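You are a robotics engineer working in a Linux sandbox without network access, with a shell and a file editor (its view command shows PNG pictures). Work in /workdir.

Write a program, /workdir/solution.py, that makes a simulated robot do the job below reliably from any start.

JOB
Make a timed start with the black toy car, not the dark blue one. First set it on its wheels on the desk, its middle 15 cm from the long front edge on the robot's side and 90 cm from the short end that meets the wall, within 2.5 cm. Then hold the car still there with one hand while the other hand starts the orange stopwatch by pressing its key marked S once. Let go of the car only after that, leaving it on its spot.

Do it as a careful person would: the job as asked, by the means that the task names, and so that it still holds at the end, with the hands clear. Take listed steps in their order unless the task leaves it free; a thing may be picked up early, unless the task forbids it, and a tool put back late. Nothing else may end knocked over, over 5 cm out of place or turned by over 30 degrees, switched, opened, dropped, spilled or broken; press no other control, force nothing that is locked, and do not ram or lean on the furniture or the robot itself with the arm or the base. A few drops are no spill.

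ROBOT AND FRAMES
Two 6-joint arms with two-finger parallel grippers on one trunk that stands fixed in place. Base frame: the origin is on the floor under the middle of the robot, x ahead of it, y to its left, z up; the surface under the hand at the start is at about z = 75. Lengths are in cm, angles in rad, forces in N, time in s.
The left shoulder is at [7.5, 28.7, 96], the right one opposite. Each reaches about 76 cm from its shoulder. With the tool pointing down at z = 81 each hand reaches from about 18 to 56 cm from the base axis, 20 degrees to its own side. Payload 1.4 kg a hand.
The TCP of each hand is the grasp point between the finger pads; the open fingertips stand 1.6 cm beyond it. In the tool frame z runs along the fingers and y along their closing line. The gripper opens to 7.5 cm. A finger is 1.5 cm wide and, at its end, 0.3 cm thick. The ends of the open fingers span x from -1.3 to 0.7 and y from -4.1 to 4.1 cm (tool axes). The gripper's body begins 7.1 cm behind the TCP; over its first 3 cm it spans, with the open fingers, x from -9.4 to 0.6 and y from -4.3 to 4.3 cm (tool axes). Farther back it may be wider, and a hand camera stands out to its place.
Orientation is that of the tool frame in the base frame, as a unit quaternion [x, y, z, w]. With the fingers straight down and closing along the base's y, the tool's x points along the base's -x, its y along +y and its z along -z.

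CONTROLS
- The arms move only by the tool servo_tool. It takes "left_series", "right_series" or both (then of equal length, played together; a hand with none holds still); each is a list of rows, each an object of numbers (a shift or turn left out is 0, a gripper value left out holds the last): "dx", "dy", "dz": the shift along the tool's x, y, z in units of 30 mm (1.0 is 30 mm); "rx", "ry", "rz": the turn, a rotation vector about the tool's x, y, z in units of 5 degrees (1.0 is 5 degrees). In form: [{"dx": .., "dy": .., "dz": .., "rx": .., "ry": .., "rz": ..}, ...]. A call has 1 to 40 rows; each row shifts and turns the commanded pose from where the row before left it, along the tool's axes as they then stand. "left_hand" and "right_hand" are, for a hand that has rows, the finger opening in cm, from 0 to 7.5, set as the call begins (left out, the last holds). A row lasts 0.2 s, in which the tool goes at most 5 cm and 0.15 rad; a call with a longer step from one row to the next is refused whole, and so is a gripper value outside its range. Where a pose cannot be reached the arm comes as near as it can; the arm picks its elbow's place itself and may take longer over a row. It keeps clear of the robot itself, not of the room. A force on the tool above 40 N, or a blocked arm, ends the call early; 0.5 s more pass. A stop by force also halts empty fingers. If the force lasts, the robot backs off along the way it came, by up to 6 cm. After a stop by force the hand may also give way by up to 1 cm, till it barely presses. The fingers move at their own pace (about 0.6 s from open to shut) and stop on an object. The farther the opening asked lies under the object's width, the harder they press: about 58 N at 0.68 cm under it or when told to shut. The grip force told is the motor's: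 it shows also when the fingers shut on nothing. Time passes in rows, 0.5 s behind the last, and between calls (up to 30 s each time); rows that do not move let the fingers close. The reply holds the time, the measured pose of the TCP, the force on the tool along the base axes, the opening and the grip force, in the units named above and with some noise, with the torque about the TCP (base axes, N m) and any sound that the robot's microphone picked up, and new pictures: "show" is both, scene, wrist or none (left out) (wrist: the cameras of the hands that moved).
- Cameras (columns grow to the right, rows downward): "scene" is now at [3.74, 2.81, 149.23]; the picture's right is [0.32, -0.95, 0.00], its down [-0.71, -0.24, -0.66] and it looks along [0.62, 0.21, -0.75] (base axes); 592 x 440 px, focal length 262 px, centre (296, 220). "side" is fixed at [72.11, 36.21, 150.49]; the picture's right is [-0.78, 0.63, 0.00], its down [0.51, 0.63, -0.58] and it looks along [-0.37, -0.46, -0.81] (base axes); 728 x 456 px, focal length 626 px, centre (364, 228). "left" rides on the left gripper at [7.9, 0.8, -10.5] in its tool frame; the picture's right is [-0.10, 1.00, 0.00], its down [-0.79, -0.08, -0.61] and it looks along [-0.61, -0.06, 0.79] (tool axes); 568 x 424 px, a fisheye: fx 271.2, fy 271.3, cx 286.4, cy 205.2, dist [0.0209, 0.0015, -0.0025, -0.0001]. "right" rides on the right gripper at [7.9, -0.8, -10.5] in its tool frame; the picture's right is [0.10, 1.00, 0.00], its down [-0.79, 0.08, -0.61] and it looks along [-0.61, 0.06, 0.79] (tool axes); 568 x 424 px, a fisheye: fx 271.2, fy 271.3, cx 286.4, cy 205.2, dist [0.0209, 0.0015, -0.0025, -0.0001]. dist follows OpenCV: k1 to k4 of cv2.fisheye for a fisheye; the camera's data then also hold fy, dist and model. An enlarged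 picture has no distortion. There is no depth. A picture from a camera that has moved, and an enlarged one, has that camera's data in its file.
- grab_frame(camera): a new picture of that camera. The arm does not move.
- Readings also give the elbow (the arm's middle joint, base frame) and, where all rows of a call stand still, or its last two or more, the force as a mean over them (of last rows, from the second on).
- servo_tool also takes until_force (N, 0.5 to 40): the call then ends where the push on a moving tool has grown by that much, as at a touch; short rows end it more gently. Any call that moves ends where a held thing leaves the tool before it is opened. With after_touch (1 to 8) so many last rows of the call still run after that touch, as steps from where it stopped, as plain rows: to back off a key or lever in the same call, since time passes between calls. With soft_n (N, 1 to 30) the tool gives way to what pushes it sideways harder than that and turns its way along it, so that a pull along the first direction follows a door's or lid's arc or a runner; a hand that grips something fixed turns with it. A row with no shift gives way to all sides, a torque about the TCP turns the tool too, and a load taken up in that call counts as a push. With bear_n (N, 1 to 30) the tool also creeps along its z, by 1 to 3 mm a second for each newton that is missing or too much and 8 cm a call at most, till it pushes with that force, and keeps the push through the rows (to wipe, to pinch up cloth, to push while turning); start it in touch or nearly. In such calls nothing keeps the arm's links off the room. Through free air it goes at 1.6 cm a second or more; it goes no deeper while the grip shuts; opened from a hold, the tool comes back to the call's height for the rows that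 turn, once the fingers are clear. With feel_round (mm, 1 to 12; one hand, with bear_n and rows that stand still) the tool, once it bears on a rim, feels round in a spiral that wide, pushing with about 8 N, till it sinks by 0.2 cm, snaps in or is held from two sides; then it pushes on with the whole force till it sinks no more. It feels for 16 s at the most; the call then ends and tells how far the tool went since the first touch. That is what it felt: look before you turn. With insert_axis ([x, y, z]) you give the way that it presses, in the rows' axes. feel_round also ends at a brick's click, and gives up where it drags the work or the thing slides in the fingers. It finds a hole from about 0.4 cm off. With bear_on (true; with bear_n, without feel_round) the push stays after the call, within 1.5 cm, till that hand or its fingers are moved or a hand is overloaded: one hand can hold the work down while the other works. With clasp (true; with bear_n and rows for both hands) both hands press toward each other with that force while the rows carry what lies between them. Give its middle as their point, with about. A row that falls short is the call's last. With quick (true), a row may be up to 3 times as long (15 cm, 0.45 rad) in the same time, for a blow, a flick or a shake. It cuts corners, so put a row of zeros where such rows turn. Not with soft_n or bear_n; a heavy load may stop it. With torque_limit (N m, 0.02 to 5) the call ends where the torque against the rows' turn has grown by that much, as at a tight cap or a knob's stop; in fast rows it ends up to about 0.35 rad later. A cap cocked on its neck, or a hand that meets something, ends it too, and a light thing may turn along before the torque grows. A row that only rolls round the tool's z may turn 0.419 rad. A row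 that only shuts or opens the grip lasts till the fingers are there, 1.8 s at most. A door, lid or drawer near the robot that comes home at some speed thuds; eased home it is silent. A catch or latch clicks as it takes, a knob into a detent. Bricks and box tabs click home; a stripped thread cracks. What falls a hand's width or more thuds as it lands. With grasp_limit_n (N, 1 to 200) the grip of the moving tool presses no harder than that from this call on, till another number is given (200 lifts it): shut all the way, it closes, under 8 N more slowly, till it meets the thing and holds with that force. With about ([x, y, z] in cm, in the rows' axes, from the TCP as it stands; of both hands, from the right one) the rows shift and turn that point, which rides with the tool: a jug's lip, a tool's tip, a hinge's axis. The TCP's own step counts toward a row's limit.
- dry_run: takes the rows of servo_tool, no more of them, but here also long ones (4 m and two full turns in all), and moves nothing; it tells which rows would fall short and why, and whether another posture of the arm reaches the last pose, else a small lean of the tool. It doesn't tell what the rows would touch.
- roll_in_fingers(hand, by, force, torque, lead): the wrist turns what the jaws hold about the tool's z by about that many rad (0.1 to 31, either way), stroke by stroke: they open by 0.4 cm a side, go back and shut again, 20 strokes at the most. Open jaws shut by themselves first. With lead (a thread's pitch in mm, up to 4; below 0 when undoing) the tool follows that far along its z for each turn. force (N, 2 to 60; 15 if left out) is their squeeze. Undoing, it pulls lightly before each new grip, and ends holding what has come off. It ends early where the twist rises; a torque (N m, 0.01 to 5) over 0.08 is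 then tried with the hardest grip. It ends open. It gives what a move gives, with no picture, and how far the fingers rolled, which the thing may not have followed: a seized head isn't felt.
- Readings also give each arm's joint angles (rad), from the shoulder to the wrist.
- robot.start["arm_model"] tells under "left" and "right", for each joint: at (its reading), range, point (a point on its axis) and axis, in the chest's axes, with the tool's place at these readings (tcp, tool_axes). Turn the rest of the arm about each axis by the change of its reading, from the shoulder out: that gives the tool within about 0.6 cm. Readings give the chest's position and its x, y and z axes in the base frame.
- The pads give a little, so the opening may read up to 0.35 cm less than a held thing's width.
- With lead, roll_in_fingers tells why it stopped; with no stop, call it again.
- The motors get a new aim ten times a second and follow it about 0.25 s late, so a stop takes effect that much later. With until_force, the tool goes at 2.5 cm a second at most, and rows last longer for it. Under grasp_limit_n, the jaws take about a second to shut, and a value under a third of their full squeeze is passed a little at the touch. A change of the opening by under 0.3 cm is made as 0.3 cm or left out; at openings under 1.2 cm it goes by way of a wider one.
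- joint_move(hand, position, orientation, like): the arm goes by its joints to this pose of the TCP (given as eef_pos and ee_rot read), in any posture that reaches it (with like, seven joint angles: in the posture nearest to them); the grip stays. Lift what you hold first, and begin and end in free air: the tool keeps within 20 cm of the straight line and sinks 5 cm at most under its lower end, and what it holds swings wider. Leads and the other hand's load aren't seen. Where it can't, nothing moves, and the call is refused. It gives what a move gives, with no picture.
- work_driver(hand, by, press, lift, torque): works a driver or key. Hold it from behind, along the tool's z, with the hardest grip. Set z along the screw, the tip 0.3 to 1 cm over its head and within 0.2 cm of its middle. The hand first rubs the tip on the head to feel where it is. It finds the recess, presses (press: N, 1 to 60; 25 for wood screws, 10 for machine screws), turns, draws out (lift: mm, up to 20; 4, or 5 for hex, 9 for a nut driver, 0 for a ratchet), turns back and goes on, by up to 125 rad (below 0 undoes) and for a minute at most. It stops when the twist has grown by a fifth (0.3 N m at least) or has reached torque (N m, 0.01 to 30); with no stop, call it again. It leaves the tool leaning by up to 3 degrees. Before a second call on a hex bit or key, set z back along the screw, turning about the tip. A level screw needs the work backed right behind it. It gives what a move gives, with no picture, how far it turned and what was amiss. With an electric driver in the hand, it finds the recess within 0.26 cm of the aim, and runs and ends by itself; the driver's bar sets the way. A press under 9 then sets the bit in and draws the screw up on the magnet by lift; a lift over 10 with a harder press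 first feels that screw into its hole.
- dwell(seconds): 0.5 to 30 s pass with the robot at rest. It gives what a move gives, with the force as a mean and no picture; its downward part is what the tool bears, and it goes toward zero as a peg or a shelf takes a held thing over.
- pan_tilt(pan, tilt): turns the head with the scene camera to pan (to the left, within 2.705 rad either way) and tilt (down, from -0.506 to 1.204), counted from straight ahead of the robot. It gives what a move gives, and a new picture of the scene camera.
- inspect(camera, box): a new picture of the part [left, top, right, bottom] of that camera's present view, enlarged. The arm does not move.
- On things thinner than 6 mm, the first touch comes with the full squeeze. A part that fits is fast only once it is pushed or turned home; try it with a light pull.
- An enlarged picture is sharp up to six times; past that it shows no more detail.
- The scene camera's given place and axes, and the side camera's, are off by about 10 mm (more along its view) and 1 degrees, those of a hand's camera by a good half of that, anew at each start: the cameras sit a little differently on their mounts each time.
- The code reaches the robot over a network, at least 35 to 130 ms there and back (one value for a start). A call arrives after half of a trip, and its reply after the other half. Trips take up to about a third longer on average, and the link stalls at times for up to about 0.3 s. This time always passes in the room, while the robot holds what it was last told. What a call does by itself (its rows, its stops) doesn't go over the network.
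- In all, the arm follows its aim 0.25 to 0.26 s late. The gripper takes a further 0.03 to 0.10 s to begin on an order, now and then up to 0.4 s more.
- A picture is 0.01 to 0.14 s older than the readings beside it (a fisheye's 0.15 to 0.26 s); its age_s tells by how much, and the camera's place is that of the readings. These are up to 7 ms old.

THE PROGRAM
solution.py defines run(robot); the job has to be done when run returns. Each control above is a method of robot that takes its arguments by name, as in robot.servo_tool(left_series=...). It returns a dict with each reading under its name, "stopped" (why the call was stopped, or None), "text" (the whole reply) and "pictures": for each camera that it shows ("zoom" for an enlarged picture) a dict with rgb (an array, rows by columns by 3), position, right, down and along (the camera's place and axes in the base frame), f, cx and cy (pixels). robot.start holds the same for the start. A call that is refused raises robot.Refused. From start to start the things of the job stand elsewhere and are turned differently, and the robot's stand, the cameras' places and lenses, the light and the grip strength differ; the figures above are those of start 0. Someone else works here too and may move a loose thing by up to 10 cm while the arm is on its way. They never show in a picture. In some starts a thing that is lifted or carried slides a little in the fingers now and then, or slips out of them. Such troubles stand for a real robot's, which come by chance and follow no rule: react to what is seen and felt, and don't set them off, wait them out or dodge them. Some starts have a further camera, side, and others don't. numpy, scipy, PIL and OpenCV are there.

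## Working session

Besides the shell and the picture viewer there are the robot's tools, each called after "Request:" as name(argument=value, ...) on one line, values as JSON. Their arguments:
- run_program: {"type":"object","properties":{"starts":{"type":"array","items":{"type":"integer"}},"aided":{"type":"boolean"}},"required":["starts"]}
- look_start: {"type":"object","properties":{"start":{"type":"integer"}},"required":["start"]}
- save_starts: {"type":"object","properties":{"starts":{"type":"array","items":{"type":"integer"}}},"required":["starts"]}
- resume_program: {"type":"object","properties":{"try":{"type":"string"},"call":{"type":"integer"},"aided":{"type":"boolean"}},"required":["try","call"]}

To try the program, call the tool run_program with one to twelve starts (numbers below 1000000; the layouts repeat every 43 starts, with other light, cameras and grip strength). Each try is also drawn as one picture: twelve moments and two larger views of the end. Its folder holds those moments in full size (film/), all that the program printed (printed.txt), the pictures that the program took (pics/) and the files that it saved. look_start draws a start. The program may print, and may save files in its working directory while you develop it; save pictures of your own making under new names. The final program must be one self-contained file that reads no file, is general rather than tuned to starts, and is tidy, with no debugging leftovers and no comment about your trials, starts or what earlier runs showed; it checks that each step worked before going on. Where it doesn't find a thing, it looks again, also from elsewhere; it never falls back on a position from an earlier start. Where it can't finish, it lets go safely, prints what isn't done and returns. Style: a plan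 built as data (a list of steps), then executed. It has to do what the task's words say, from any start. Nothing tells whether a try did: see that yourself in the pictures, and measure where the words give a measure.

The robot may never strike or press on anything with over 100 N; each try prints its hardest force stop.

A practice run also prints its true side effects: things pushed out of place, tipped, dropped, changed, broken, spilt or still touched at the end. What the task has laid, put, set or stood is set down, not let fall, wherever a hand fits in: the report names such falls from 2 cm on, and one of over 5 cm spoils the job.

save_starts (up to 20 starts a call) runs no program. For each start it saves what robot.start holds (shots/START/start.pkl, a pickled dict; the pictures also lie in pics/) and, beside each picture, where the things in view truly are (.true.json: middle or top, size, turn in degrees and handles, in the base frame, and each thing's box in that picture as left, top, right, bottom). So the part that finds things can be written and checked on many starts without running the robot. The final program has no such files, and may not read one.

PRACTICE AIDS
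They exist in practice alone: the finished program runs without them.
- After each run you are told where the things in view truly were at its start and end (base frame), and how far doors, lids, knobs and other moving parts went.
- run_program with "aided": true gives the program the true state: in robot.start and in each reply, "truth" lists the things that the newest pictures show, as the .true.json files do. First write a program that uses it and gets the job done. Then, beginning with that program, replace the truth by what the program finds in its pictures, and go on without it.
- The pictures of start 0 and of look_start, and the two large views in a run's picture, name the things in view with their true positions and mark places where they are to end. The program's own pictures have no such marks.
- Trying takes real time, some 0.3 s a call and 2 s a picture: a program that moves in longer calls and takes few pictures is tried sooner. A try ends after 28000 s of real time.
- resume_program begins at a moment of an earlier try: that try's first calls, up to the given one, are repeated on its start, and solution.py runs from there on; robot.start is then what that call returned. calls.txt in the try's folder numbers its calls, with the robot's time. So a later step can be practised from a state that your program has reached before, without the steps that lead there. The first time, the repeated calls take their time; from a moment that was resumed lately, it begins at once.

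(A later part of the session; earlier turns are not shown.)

View /workdir/v/a.png

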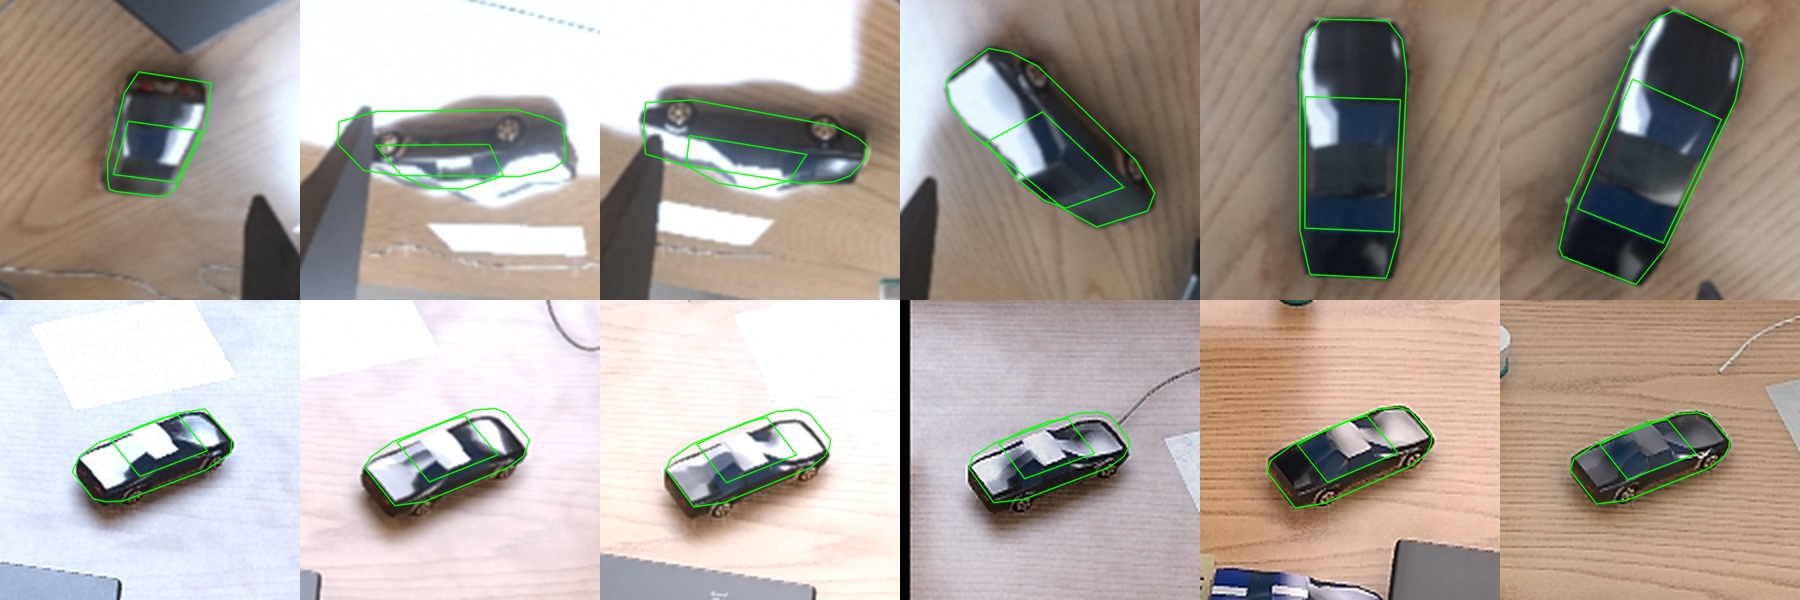

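```bash
cd /workdir && ls && wc -l src/*.py && cat src/a_base.py src/b_desk.py
```

```text
carviews.pkl
exp_head.txt
head.txt
kin.py
loc.pkl
pics
reach.py
runs
shots
solution.py
src
start0
t1.py
t2.py
tools.py
v
  135 src/a_base.py
   94 src/b_desk.py
  154 src/c_map.py
  148 src/d_things.py
  531 total
import copy

import cv2
import numpy as np
from scipy import ndimage
from scipy.optimize import least_squares, minimize
from scipy.spatial.transform import Rotation

DESK_Z = 75.0
DESK_DEPTH, DESK_LENGTH = 75.7, 183.0
SPOT_FROM_FRONT, SPOT_FROM_WALL_END, SPOT_TOLERANCE = 15.0, 90.0, 2.5
UP = np.array([0.0, 0.0, 1.0])


class Unfinished(Exception):
    """A step of the job could not be done."""


# ---------------------------------------------------------------- geometry

def turn(vector):
    return Rotation.from_rotvec(vector).as_matrix()


def turn_vector(matrix):
    return Rotation.from_matrix(matrix).as_rotvec()


def heading(angle):
    return np.array([np.cos(angle), np.sin(angle)])


def unit(v):
    return v / np.maximum(np.linalg.norm(v, axis=-1, keepdims=True), 1e-9)


def above_desk(xy, height=0.0):
    xy = np.asarray(xy, float)
    return np.concatenate([xy, np.full(xy.shape[:-1] + (1,), DESK_Z + height)], -1)


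def placed(points, pose):
    """A thing's own points (z from the desk up) for its pose (x, y, yaw)."""
    return np.asarray(points, float) @ turn(pose[2] * UP).T + above_desk(pose[:2])


class View:
    """A picture and the camera that took it."""

    def __init__(self, picture):
        self.rgb = np.ascontiguousarray(picture["rgb"], np.uint8)
        self.place = np.array(picture["position"], float)
        axes = np.column_stack([picture["right"], picture["down"], picture["along"]])
        self.axes = Rotation.from_matrix(axes).as_matrix()
        self.focal = np.array([picture["f"], picture.get("fy", picture["f"])], float)
        self.centre = np.array([picture["cx"], picture["cy"]], float) - 0.5
        self.dist = np.array(picture["dist"], float) if picture.get("model") == "fisheye" else None

    def at(self, place, axes):
        other = copy.copy(self)
        other.place, other.axes = place, axes
        return other

    def nudged(self, change):
        """The camera turned by change[:3] and shifted by change[3:], in its own axes."""
        return self.at(self.place + self.axes @ change[3:6], self.axes @ turn(change[:3]))

    def _bend(self, angle):
        return 1 + sum(k * angle ** (2 * i + 2) for i, k in enumerate(self.dist))

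    def project(self, points):
        v = (np.asarray(points, float) - self.place) @ self.axes
        if self.dist is None:
            flat = v[..., :2] / np.maximum(v[..., 2:], 1e-3)
        else:
            angle = np.arctan2(np.linalg.norm(v[..., :2], axis=-1, keepdims=True), v[..., 2:])
            angle = np.minimum(angle, 1.6)
            flat = unit(v[..., :2]) * angle * self._bend(angle)
        return flat * self.focal + self.centre

    def rays(self, pixels):
        flat = (np.asarray(pixels, float) - self.centre) / self.focal
        if self.dist is None:
            v = np.concatenate([flat, np.ones_like(flat[..., :1])], -1)
        else:
            angle = bent = np.linalg.norm(flat, axis=-1, keepdims=True)
            for _ in range(5):
                angle = bent / self._bend(angle)
            v = np.concatenate([unit(flat) * np.sin(angle), np.cos(angle)], -1)
        return unit(v) @ self.axes.T

    def hit(self, pixels, height=0.0):
        """Where the pixels' rays meet the level plane that high over the desk."""
        ray = self.rays(pixels)
        return self.place + ray * (DESK_Z + height - self.place[2]) / np.minimum(ray[..., 2:], -1e-3)

    def shows(self, pixels, margin=2):
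        rows, cols = self.rgb.shape[:2]
        seen = np.all((pixels >= margin) & (pixels <= np.array([cols, rows]) - 1 - margin), -1)
        if self.dist is not None:
            seen &= np.linalg.norm((pixels - self.centre) / self.focal, axis=-1) < 1.03
        return seen

    def sample(self, points, image=None):
        """The picture at a 2-D array of points, and which of them it shows."""
        pixels = np.clip(self.project(points), -1e4, 1e4).astype(np.float32)
        image = self.rgb if image is None else image
        values = cv2.remap(np.asarray(image, np.float32), pixels, None, cv2.INTER_LINEAR,
                           borderMode=cv2.BORDER_REPLICATE)
        return values, self.shows(pixels)


class Grid:
    """A raster on the desk: rows run along the base's x, columns along its y."""

    def __init__(self, low, high, cell):
        self.low, self.cell = np.array(low, float), cell
        self.shape = tuple(np.round((np.array(high) - self.low) / cell).astype(int))

    def xy(self, index):
        return self.low + np.asarray(index, float) * self.cell

    def index(self, xy):
        return (np.asarray(xy, float)[..., :2] - self.low) / self.cell

    def points(self, height=0.0):
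        return above_desk(self.xy(np.moveaxis(np.indices(self.shape), 0, -1)), height)


def blur(image, sigma):
    return cv2.GaussianBlur(np.asarray(image, np.float32), (0, 0), sigma)


def disc(radius):
    return cv2.getStructuringElement(cv2.MORPH_ELLIPSE, (2 * int(radius) + 1,) * 2)


# ---------------------------------------------------------------- the desk

EDGE_INWARD = {"front": 0.0, "back": np.pi, "wall": -np.pi / 2, "free": np.pi / 2}
TOP_THICKNESS = 4.0  # of the front edge, the head sees the lower rim
ROUNDING = 0.0  # the ends are rounded off, so they seem to lie this much farther in


def edge_strength(view, edge, base, inward, along, across):
    """How much a strip of the picture, sampled across a line, looks like that edge of the desk."""
    n = heading(inward)
    xy = base + along[:, None, None] * heading(inward + np.pi / 2) + across[None, :, None] * n
    rgb, seen = view.sample(above_desk(xy))
    rgb = cv2.blur(rgb, (1, 5))
    cell = across[1] - across[0]
    reach = int(round(1.2 / cell))
    red = rgb[..., 0]
    warmth = (red - rgb[..., 2]) / (rgb.sum(-1) + 30)
    inner, outer = np.roll(red, -reach, 1), np.roll(red, reach, 1)
    usable = np.roll(seen, reach, 1) & np.roll(seen, -reach, 1) & (np.roll(warmth, -reach, 1) > 0.05)
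    usable &= inner > 0.55 * np.median(view.rgb[..., 0])
    if edge in ("back", "wall"):
        level, usable = 12 * warmth, usable & (outer > 0.5 * inner)
    else:
        level = red / 70
    slope = ndimage.gaussian_filter1d(level, 0.3 / cell, axis=1, order=1) / cell
    usable[:, :reach] = usable[:, -reach:] = False
    return np.maximum(slope, 0) * usable, xy


def trace_edge(views, edge, base, inward, half_length, half_width, swing):
    """The strongest straight edge near a guess: its line and, for each view, its pixels."""
    along = np.arange(-half_length, half_length, 0.5)
    across = np.arange(-half_width, half_width, 0.25)
    best = (0.0, base, inward)
    for angle in inward + np.arange(-swing, swing, 0.4 / half_length):
        strength = [edge_strength(v, edge, base, angle, along[::2], across)[0] for v in views]
        score = ndimage.gaussian_filter1d(np.minimum(strength, 1.0).sum((0, 1)), 1.0)
        if score.max() > best[0]:
            best = (score.max(), base + across[score.argmax()] * heading(angle), angle)
    pixels = []
    for view in views:
        strength, xy = edge_strength(view, edge, best[1], best[2], along, np.arange(-2.6, 2.6, 0.05))
        peak = strength.argmax(1)
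        rows = np.flatnonzero((strength.max(1) > 0.25) & (np.abs(peak - 52) < 26))
        pixels.append(view.project(above_desk(xy[rows, peak[rows]])))
    return best[1], best[2], pixels


class Desk:
    """The desk's outline, and the head camera's mounting error that makes it a level rectangle."""

    def __init__(self, views):
        front, yaw, traces = trace_edge(views, "front", np.array([32.0, 0.0]), 0.0, 80, 22, 0.26)
        ahead, left = heading(yaw), heading(yaw + np.pi / 2)
        middle = front + ahead * DESK_DEPTH / 2
        traces = {"front": traces}
        wall, _, traces["wall"] = trace_edge(views, "wall", middle + 85 * left, yaw - np.pi / 2, 34, 35, 0.08)
        traces["back"] = trace_edge(views, "back", wall + ahead * DESK_DEPTH / 2 - left * DESK_LENGTH / 2,
                                    yaw + np.pi, 88, 10, 0.06)[2]
        traces["free"] = trace_edge(views, "free", wall - left * DESK_LENGTH, yaw + np.pi / 2, 34, 12, 0.08)[2]

        def gaps(p):
            out = {}
            for edge, per_view in traces.items():
                height = -TOP_THICKNESS if edge == "front" else 0.0
                xy = np.vstack([v.nudged(p).hit(px, height)[:, :2] for v, px in zip(views, per_view)])
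                offset = {"front": 0.0, "back": p[9], "wall": -ROUNDING, "free": p[10] - ROUNDING}[edge]
                out[edge] = (xy - p[6:8]) @ heading(p[8] + EDGE_INWARD[edge]) + offset
            return out

        def misfit(p, scale):
            gap = np.concatenate(list(gaps(p).values()))
            return np.r_[np.sign(gap) * scale * np.sqrt(np.log1p((gap / scale) ** 2)) / 0.4,
                         p[:3] / 0.017, p[3:6] / 1.0, (p[9:] - [DESK_DEPTH, DESK_LENGTH]) / 0.3]

        p = np.r_[np.zeros(6), wall - ahead * DESK_DEPTH / 2, yaw, DESK_DEPTH, DESK_LENGTH]
        for scale in (2.0, 0.2):
            p = least_squares(misfit, p, args=(scale,), x_scale="jac", max_nfev=30).x
        self.mount, self.corner, self.yaw = p[:6], p[6:8], p[8]
        support = {edge: int((np.abs(gap) < 0.35).sum()) for edge, gap in gaps(p).items()}
        self.dbg = support, {e: len(g) for e, g in gaps(p).items()}, p, traces  #DBG
        self.trusted = (min(support.values()) >= 30 and np.abs(p[:3]).max() < 0.07
                        and np.abs(p[3:6]).max() < 4.5)
        self.spot = self.point(SPOT_FROM_FRONT, SPOT_FROM_WALL_END)

    def point(self, from_front, from_wall_end):
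        return self.corner + from_front * heading(self.yaw) + from_wall_end * heading(self.yaw - np.pi / 2)

    def measure(self, xy):
        """Distances from the front edge and from the wall end."""
        d = np.asarray(xy)[..., :2] - self.corner
        return np.stack([d @ heading(self.yaw), d @ heading(self.yaw - np.pi / 2)], -1)
```

```bash
cd /workdir && cat src/c_map.py src/d_things.py && cat tools.py exp_head.txt reach.py
```

```text
# ---------------------------------------------------------------- a map of the wood grain

def bare_desk(view):
    """Pixels that show neither a dark thing nor the rim of one."""
    red = blur(view.rgb[..., 0], 1.0)
    dark = (red < 0.5 * np.percentile(red, 75)).astype(np.uint8)
    return cv2.dilate(cv2.morphologyEx(dark, cv2.MORPH_OPEN, disc(2)), disc(3)) == 0


def grain(view, points, usable):
    """The fine pattern of the desk at these points with its contrast evened out, and where it holds."""
    shade = np.log(view.rgb.astype(np.float32) @ np.float32([0.5, 1.0, 0.5]) + 20)
    washed_out = blur(view.rgb[..., 1] > 251, 2.0) > 0.5
    values, seen = view.sample(points, np.dstack([shade, usable & ~washed_out]))
    valid = (seen & (values[..., 1] > 0.99)).astype(np.float32)

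    def mean(image, sigma):
        return blur(image * valid, sigma) / (blur(valid, sigma) + 1e-6)

    band = mean(values[..., 0], 0.8) - mean(values[..., 0], 5.0)
    return band / np.sqrt(mean(band ** 2, 5.0) + 0.008 ** 2) * valid, valid


class GrainMap:
    """The desk top as the head camera sees it; a hand camera finds its own place on it."""

    PATCH = 18  # half a patch, in cells

    def __init__(self, views, low, high):
        self.grid = Grid(low, high, 0.1)
        self.points = self.grid.points()
        self.total = np.zeros(self.grid.shape, np.float32)
        self.weight = np.full(self.grid.shape, 1e-3, np.float32)
        for view in views:
            self.add(view, bare_desk(view))

    def add(self, view, usable):
        pattern, valid = grain(view, self.points, usable)
        if view.dist is not None:
            valid *= self._sharp(view, self.points)
        weight = valid * blur(valid, 6.0) ** 4
        self.total += pattern * weight
        self.weight += weight
        self.pattern = self.total / self.weight

    @staticmethod
    def _sharp(view, points):
        """Where a pixel of a hand camera is still fine enough to show the grain."""
        return ((points - view.place) ** 2).sum(-1) / (view.place[2] - DESK_Z) < 0.22 * view.focal[0]

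    def _correlate(self, view, usable, search):
        """Desk points in a view and, for each, how well it fits the map at each shift."""
        half, span = self.PATCH, int(round(search / self.grid.cell))
        foot = self.grid.index(view.place).astype(int)
        low = np.clip(foot - 300, span, np.array(self.grid.shape) - span - 4 * half)
        high = np.clip(foot + 300, low + 4 * half, np.array(self.grid.shape) - span)
        pattern, valid = grain(view, self.points[low[0]:high[0], low[1]:high[1]], usable)
        cover = cv2.blur(valid * (self.weight[low[0]:high[0], low[1]:high[1]] > 0.01), (2 * half + 1,) * 2)
        spots, scores = [], []
        for i in range(half, len(valid) - half, 20):
            for j in range(half, valid.shape[1] - half, 20):
                if cover[i, j] > 0.7:
                    a, b = low + [i, j]
                    area = self.pattern[a - half - span:a + half + span + 1, b - half - span:b + half + span + 1]
                    patch = pattern[i - half:i + half + 1, j - half:j + half + 1]
                    scores.append(cv2.matchTemplate(area, patch, cv2.TM_CCORR) / patch.size)
                    spots.append(self.points[a, b])
        return np.array(spots), np.array(scores)

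    @staticmethod
    def _motion(view, spots, spread):
        """How the desk points of a view shift with each column of spread."""
        pixels = view.project(spots)
        return np.stack([(view.nudged(1e-2 * c).hit(pixels) - spots)[:, :2] / 1e-2 for c in spread.T], -1)

    def _vote(self, view, usable, spread, search, rng):
        """The change of the camera's pose that most patches agree on."""
        spots, scores = self._correlate(view, usable, search)
        if len(spots) < 8:
            return np.zeros(6)
        count, span = len(spots), scores.shape[1] // 2
        motion = self._motion(view, spots, spread) / self.grid.cell
        flat = scores.reshape(count, -1)
        shifts = np.column_stack(np.unravel_index(flat.argmax(1), scores.shape[1:])) - span
        votes = ndimage.maximum_filter(np.maximum(scores, 0), (1, 3, 5)) / (flat.std(1)[:, None, None] + 0.02)
        votes = votes ** 2
        chance = votes.max((1, 2)).astype(float) ** 2 + 1e-9
        picks = rng.choice(count, (2500, 3), p=chance / chance.sum())
        a, b = motion[picks].reshape(-1, 6, 6), shifts[picks].reshape(-1, 6, 1)
        trials = np.linalg.solve(a.transpose(0, 2, 1) @ a + 2 * np.eye(6), a.transpose(0, 2, 1) @ b)[..., 0]
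        for scatter in (1.0, 0.6, 0.4, 0.0):
            at = np.rint(trials @ motion.reshape(-1, 6).T).astype(int).reshape(-1, count, 2) + span
            inside = np.all((at >= 0) & (at <= 2 * span), -1)
            at = np.clip(at, 0, 2 * span)
            merit = (votes[np.arange(count), at[..., 0], at[..., 1]] * inside).sum(1) - (trials ** 2).sum(1)
            best = trials[np.argsort(-merit)[:10]]
            rows = motion.reshape(-1, 6)
            jitter = np.linalg.cholesky(np.linalg.inv(rows.T @ rows / count + np.eye(6)))
            trials = np.vstack([best, np.repeat(best, 80, 0) + scatter * rng.normal(size=(800, 6)) @ jitter.T])
        return best[0]

    def _polish(self, view, usable, spread, so_far):
        """A least-squares step from the nearest peaks; also how well the view fits and is pinned down."""
        spots, scores = self._correlate(view, usable, 0.5)
        if len(spots) < 8:
            return np.zeros(6), 0.0, np.eye(6)
        motion = self._motion(view, spots, spread) / self.grid.cell
        index = np.arange(len(spots))
        steps = np.arange(-4, 5)
        near = scores[:, 1:-1, 1:-1] - 0.004 * (steps[:, None] ** 2 + steps ** 2)
        i, j = np.array(np.unravel_index(near.reshape(len(spots), -1).argmax(1), (9, 9))) + 1

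        def s(di, dj):
            return scores[index, i + di, j + dj].astype(float)

        slope = np.column_stack([s(1, 0) - s(-1, 0), s(0, 1) - s(0, -1)]) / 2
        cross = (s(1, -1) + s(-1, 1) - s(1, 1) - s(-1, -1)) / 4
        curve = np.stack([2 * s(0, 0) - s(1, 0) - s(-1, 0), cross, cross, 2 * s(0, 0) - s(0, 1) - s(0, -1)], -1)
        sharpness, axes = np.linalg.eigh(curve.reshape(-1, 2, 2))
        sharpness, axes = np.maximum(sharpness, 1e-4), axes.transpose(0, 2, 1)
        shift = np.einsum("nij,nj->ni", axes, np.column_stack([i, j]) - 5.0)
        shift += np.clip(np.einsum("nij,nj->ni", axes, slope) / sharpness, -2, 2)
        trust = 6 * np.sqrt(sharpness * np.clip((s(0, 0)[:, None] - 0.12) / 0.3, 0, 1))
        a, b = (axes @ motion * trust[..., None]).reshape(-1, 6), (shift * trust).ravel()
        step = np.zeros(6)
        for _ in range(6):
            w = np.repeat(1 / (1 + ((a @ step - b) ** 2).reshape(-1, 2).sum(1)), 2)
            normal = a.T @ (a * w[:, None]) + np.eye(6)
            step = np.linalg.solve(normal, a.T @ (w * b) - so_far)
        return step, float(scores[:, 5, 5].sum() / np.sqrt(len(spots))), normal

    def locate(self, view, usable, spread):
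        """The view with its camera where it truly is, or None. spread's columns are its likely errors."""
        rng = np.random.default_rng(0)
        below = view.hit(view.centre[None] - [0, 60])
        search = float(np.clip(3 * np.linalg.norm(self._motion(view, below, spread)[0], axis=1).max(), 1.5, 7))
        best = (0.0, None, None)
        for attempt in range(10):
            x = rng.normal(size=6) * (0.0 if attempt == 0 else 0.8)
            for reach, share in ((search, 1.0), (1.2, 0.5)):
                x += share * self._vote(view.nudged(spread @ x), usable, spread * share, reach, rng)
            for _ in range(5):
                step, fit, normal = self._polish(view.nudged(spread @ x), usable, spread, x)
                x += step
                if fit < 0.8 or np.abs(spread @ step)[3:].max() < 0.02:
                    break
            best = max(best, (fit, x, normal), key=lambda b: b[0])
            if fit > 2.6:
                break
        fit, x, normal = best
        self.dbg = fit, attempt, search, x, None if x is None else np.sqrt(np.diag(spread @ np.linalg.inv(normal) @ spread.T))  #DBG
        return view.nudged(spread @ x) if fit > 0 else None


# ---------------------------------------------------------------- the car and the stopwatch

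def both_sides(points):
    return np.array([(x, side * y, z) for x, y, z in points for side in (1, -1)])


CAR_LENGTH, CAR_WIDTH, CAR_HEIGHT = 7.6, 3.0, 1.97
CAR_BODY = both_sides([(-3.8, 1.25, 0.45), (-3.7, 1.15, 1.25), (-2.3, 1.5, 0.2), (-2.3, 1.45, 1.3), (2.4, 1.5, 0.2),
                       (2.2, 1.45, 1.25), (3.3, 1.35, 0.4), (3.3, 1.25, 1.05), (3.8, 0.95, 0.45), (3.8, 0.9, 0.85)])
CAR_CABIN = both_sides([(-2.2, 1.3, 1.35), (-1.0, 1.0, 1.93), (0.3, 1.0, 1.93), (1.6, 1.3, 1.3)])
WATCH_FACE = 1.67
KEY_S = np.array([1.2, -1.8, 1.9])  # right of the key marked 0, below the display
DISPLAY_MIDDLE, DISPLAY_HALF = np.array([0.0, 1.4]), np.array([2.22, 0.92])


def climb(merit, start, steps):
    """The nearby pose with the highest merit."""
    simplex = np.vstack([start, start + np.diag(steps)])
    found = minimize(lambda p: -merit(p), start, method="Nelder-Mead",
                     options=dict(initial_simplex=simplex, xatol=0.005, fatol=1e-5, maxfev=250))
    return found.x, -found.fun


def outline(view, hulls):
    """The pixels that these convex solids cover."""
    mask = np.zeros(view.rgb.shape[:2], np.uint8)
    for hull in hulls:
        pixels = np.rint(np.clip(view.project(hull), -2000, 2000) * 16).astype(np.int32)
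        cv2.fillConvexPoly(mask, cv2.convexHull(pixels), 1, shift=4)
    return mask


def car_outline(view, pose):
    return outline(view, [placed(CAR_BODY, pose), placed(CAR_CABIN, pose)])


def rounded_box(points, half, radius):
    """Signed distance from a rounded rectangle."""
    q = np.abs(points) - half + radius
    return np.linalg.norm(np.maximum(q, 0), axis=-1) + np.minimum(q.max(-1), 0) - radius


def turned_cells(reach, cell, yaw):
    """A square kernel's cells, in the axes of a thing turned by yaw."""
    n = int(reach / cell)
    return (np.moveaxis(np.indices((2 * n + 1,) * 2), 0, -1) - n) * cell @ turn(yaw * UP)[:2, :2]


def car_candidates(view, grid, usable=None):
    """Scores and rough poses of dark things with the car's size."""
    usable = np.ones(view.rgb.shape[:2]) if usable is None else usable
    values, seen = view.sample(grid.points(1.0), np.dstack([blur(view.rgb[..., 0], 0.8), usable]))
    seen = (seen & (values[..., 1] > 0.5)).astype(np.float32)
    red = values[..., 0] * seen
    light = (red > 0.6 * np.percentile(view.rgb[..., 0], 70)).astype(np.float32)
    wood = blur(red * light, 6 / grid.cell) / (blur(light, 6 / grid.cell) + 1e-6)
    dark = np.clip((0.65 - red / np.maximum(wood, 100)) / 0.25, 0, 1) * seen
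    yaws, scores = np.arange(0, np.pi, np.pi / 18), []
    for yaw in yaws:
        gap = rounded_box(turned_cells(6, grid.cell, yaw), [CAR_LENGTH / 2, CAR_WIDTH / 2 + 0.2], 0.6)
        inside, ring = np.float32(gap < 0), np.float32((gap > 0.6) & (gap < 1.4))
        score = cv2.filter2D(dark, -1, inside / inside.sum() - 1.3 * ring / ring.sum())
        scores.append(score * (cv2.filter2D(seen, -1, ring / ring.sum()) > 0.75))
    best, which = np.max(scores, 0), np.argmax(scores, 0)
    peaks = np.argwhere((best == ndimage.maximum_filter(best, int(6 / grid.cell))) & (best > 0.2))
    return [(best[i, j], np.r_[grid.xy([i, j]), yaws[which[i, j]]]) for i, j in peaks]


def fit_car(view, guess, usable=None):
    """The car's pose near a guess, how well its outline fits (0 to 1) and how blue its paint is."""
    usable = np.ones(view.rgb.shape[:2], bool) if usable is None else usable
    rough = car_outline(view, guess)
    size = np.sqrt(rough.sum())
    around = (cv2.dilate(rough, disc(size / 3 + 1)) > rough) & usable
    if (rough * usable).sum() < 150 or around.sum() < 150:
        return guess, 0.0, 0.0
    rgb = blur(view.rgb, 0.7)
    wood = np.percentile(rgb[around], 65, axis=0)
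    warmth = (rgb[..., 0] - rgb[..., 2]) / (rgb.sum(-1) + 40)
    wood_warmth = (wood[0] - wood[2]) / (wood.sum() + 40)
    dark = np.clip((0.62 - rgb[..., 0] / wood[0]) / 0.24, 0, 1)
    brown = np.clip((warmth / max(wood_warmth, 0.08) - 0.3) / 0.4, 0, 1)
    evidence = (dark * (1 - brown) - brown * (1 - 0.8 * dark) - 0.1 * (1 - dark)) * usable

    def merit(pose):
        return cv2.sumElems(evidence * car_outline(view, pose))[0] / size ** 2

    pose = climb(merit, guess, [0.8, 0.8, 0.2])[0]
    pose = max((climb(merit, pose + [0, 0, flip], [0.2, 0.2, 0.05]) for flip in (0, np.pi)), key=lambda f: f[1])[0]
    inside = car_outline(view, pose)
    ring = (cv2.dilate(inside, disc(size / 4 + 2)) > cv2.dilate(inside, disc(size / 12 + 1))) & usable
    inside = (inside > 0) & usable
    if inside.sum() < 100 or ring.sum() < 100:
        return guess, 0.0, 0.0
    black = dark * (1 - brown)
    quality = min(1.0, 2.2 * black[inside].mean()) - (brown * (1 - dark))[inside].mean() - 1.5 * black[ring].mean()
    paint = inside & (outline(view, [placed(CAR_CABIN, pose)]) == 0) & (dark > 0.8)
    tint = (rgb[..., 2] - rgb[..., 1]) / (rgb[..., 2] + rgb[..., 1] + 20)
    return pose, float(quality), float(np.percentile(tint[paint], 70)) if paint.any() else 0.0


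def watch_pattern(points):
    """1 on the stopwatch's orange face, 0 on its rim, display and keys; and what belongs to it at all."""
    keys = np.linalg.norm(np.stack([np.abs(points[..., 0]), points[..., 1]], -1) - KEY_S[:2], axis=-1) - 0.75
    face = rounded_box(points, [2.8, 3.65], 1.6)
    depth = np.minimum.reduce([-face, keys, rounded_box(points - DISPLAY_MIDDLE, DISPLAY_HALF, 0.05)])
    return np.clip(0.5 + depth / 0.2, 0, 1).astype(np.float32), face < 0.2


def orange(view):
    rgb = view.rgb.astype(np.float32)
    return (rgb[..., 0] - (rgb[..., 1] + rgb[..., 2]) / 2) / (rgb[..., 0] + 60)


def fit_watch(view, guess, usable=None):
    """The stopwatch's pose near a guess and how well its face fits (a correlation)."""
    cells = turned_cells(4.2, 0.08, 0.0)
    pattern, own = watch_pattern(cells)
    points = np.column_stack([cells[own], np.full(own.sum(), WATCH_FACE)])[None]
    usable = np.ones(view.rgb.shape[:2]) if usable is None else usable
    layers = np.dstack([blur(orange(view), 0.8), usable]).astype(np.float32)

    def merit(pose):
        values, seen = view.sample(placed(points, pose), layers)
        seen = seen[0] & (values[0, :, 1] > 0.5)
        if seen.mean() < 0.5 or values[0, seen, 0].std() < 1e-4:
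            return -1.0
        return np.corrcoef(values[0, seen, 0], pattern[own][seen])[0, 1]

    return climb(merit, climb(merit, guess, [0.4, 0.4, 0.1])[0], [0.1, 0.1, 0.03])


def find_watch(view, grid, usable=None):
    """The best match for the stopwatch anywhere in a view."""
    values, seen = view.sample(grid.points(WATCH_FACE), blur(orange(view), 1.0))
    values = values * seen
    best = (-1.0, None)
    for yaw in np.arange(0, 2 * np.pi, np.pi / 18):
        pattern, own = watch_pattern(turned_cells(4.6, grid.cell, yaw))
        mean = np.float32(own / own.sum())
        kernel = (pattern - pattern[own].mean()) / pattern[own].std() * mean
        variance = cv2.filter2D(values ** 2, -1, mean) - cv2.filter2D(values, -1, mean) ** 2
        score = cv2.filter2D(values, -1, kernel) / np.sqrt(np.maximum(variance, 0) + 0.02 ** 2) * seen
        if score.max() > best[0]:
            best = (score.max(), np.r_[grid.xy(np.unravel_index(score.argmax(), score.shape)), yaw])
    return fit_watch(view, best[1], usable)
import json,pickle,glob,numpy as np
def truth(s):
    T={}
    for f in glob.glob(f'shots/{s}/pics/*.true.json'):
        for t in json.load(open(f))['things']: T[t['name']]=t
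    return T
def start(s): return pickle.load(open(f'shots/{s}/start.pkl','rb'))
from PIL import Image
def sheet(ims,cols,out,scale=1):
    ims=[Image.open(i).convert('RGB') if isinstance(i,str) else (Image.fromarray(i) if isinstance(i,np.ndarray) else i) for i in ims]
    if scale!=1: ims=[i.resize((int(i.width*scale),int(i.height*scale)),Image.LANCZOS) for i in ims]
    w=max(i.width for i in ims);h=max(i.height for i in ims)
    S=Image.new('RGB',(w*cols,h*((len(ims)+cols-1)//cols)))
    for k,i in enumerate(ims): S.paste(i,(w*(k%cols),h*(k//cols)))
    S.save(out)
def log(run):
    return pickle.load(open(f'runs/{run}/log.pkl','rb'))
def pic(r): return list(r['pictures'].values())[0]
def load_src(g):
    exec(''.join(open(f).read() for f in sorted(glob.glob('src/*.py'))),g)
np.set_printoptions(precision=2,suppress=True,linewidth=200)

import pickle
np.set_printoptions(precision=2,suppress=True)
Rot=Rotation
def spread_of(v,tcp,ang,pos):
    r=(v.place-tcp)@v.axes; S=np.zeros((6,6))
    for i in range(3):
        e=np.eye(3)[i]; S[:,i]=np.r_[e,np.cross(e,r)]*ang; S[3+i,3+i]=pos
    return S
_f=open('out.txt','w')
def print(*a):
    _f.write(' '.join(map(str,a))+'\n');_f.flush()
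import numpy as np
from scipy.spatial.transform import Rotation as Rot
def frames(yaw,beta,sig):
    # yaw: heading the fingers lean to; beta lean; sig roll of closing axis about horizontal heading axis
    R0=np.diag([-1.,1,-1])
    return Rot.from_euler('ZXY',np.c_[yaw,sig,-beta],degrees=True).as_matrix()@R0
def ik(p,R,base=np.array([6,-30.])):
    x,y,z=R[...,0],R[...,1],R[...,2]
    W=p-16.63*z-4.4*x
    h=np.arctan2(W[:,1]-base[1],W[:,0]-base[0]); r=np.c_[np.cos(h),np.sin(h),0*h]; n=np.c_[-np.sin(h),np.cos(h),0*h]
    zn=(z*n).sum(1); a=z-zn[:,None]*n; a/=np.linalg.norm(a,axis=1)[:,None]
    J4=W-7.4*a; J2=np.r_[base,96.02]+2*r
    D=np.linalg.norm(J4-J2,axis=1)
    u=np.cross(n,a)  # tool x at q6=0
    q6=np.arctan2((np.cross(u,x)*z).sum(1),(u*x).sum(1))
    return D,np.arcsin(zn),q6
if __name__=='__main__':
    g=np.array(np.meshgrid(np.arange(-180,180,4),np.arange(-72,73,3),np.arange(-60,61,3))).reshape(3,-1)
    R=frames(*g)
    cam=R@np.array([7.9,0,-10.5]); camh=cam[:,2]+1.5
    for car in [(62.1,-30),(67.3,-32.9),(65.7,-20.3),(65.7,-13.8),(72.2,-23.5),(65.7,-7.7),(70.8,-14.2),(68.5,-5.1),(74.7,-12.2),(76.3,-12.6)]:
        D,q5,q6=ik(np.r_[car,76.7],R)
        ok=(D<50.8)&(abs(q6)<2.0)&(abs(q5)<1.4)&(camh>5)
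        phi=(g[0]+62+90)%180-90
        print(car,'R %.1f'%np.hypot(car[0]-6,car[1]+30))
        for pm in [2,15,30,45,90]:
            m=ok&(abs(phi)<=pm)
            if m.any():
                i=np.where(m)[0][np.argmin(abs(g[2][m])+0.01*abs(g[1][m]))]
                print('   phi<=',pm,g[:,i],'camh %.1f q5 %.2f q6 %.2f'%(camh[i],q5[i],q6[i]))
```

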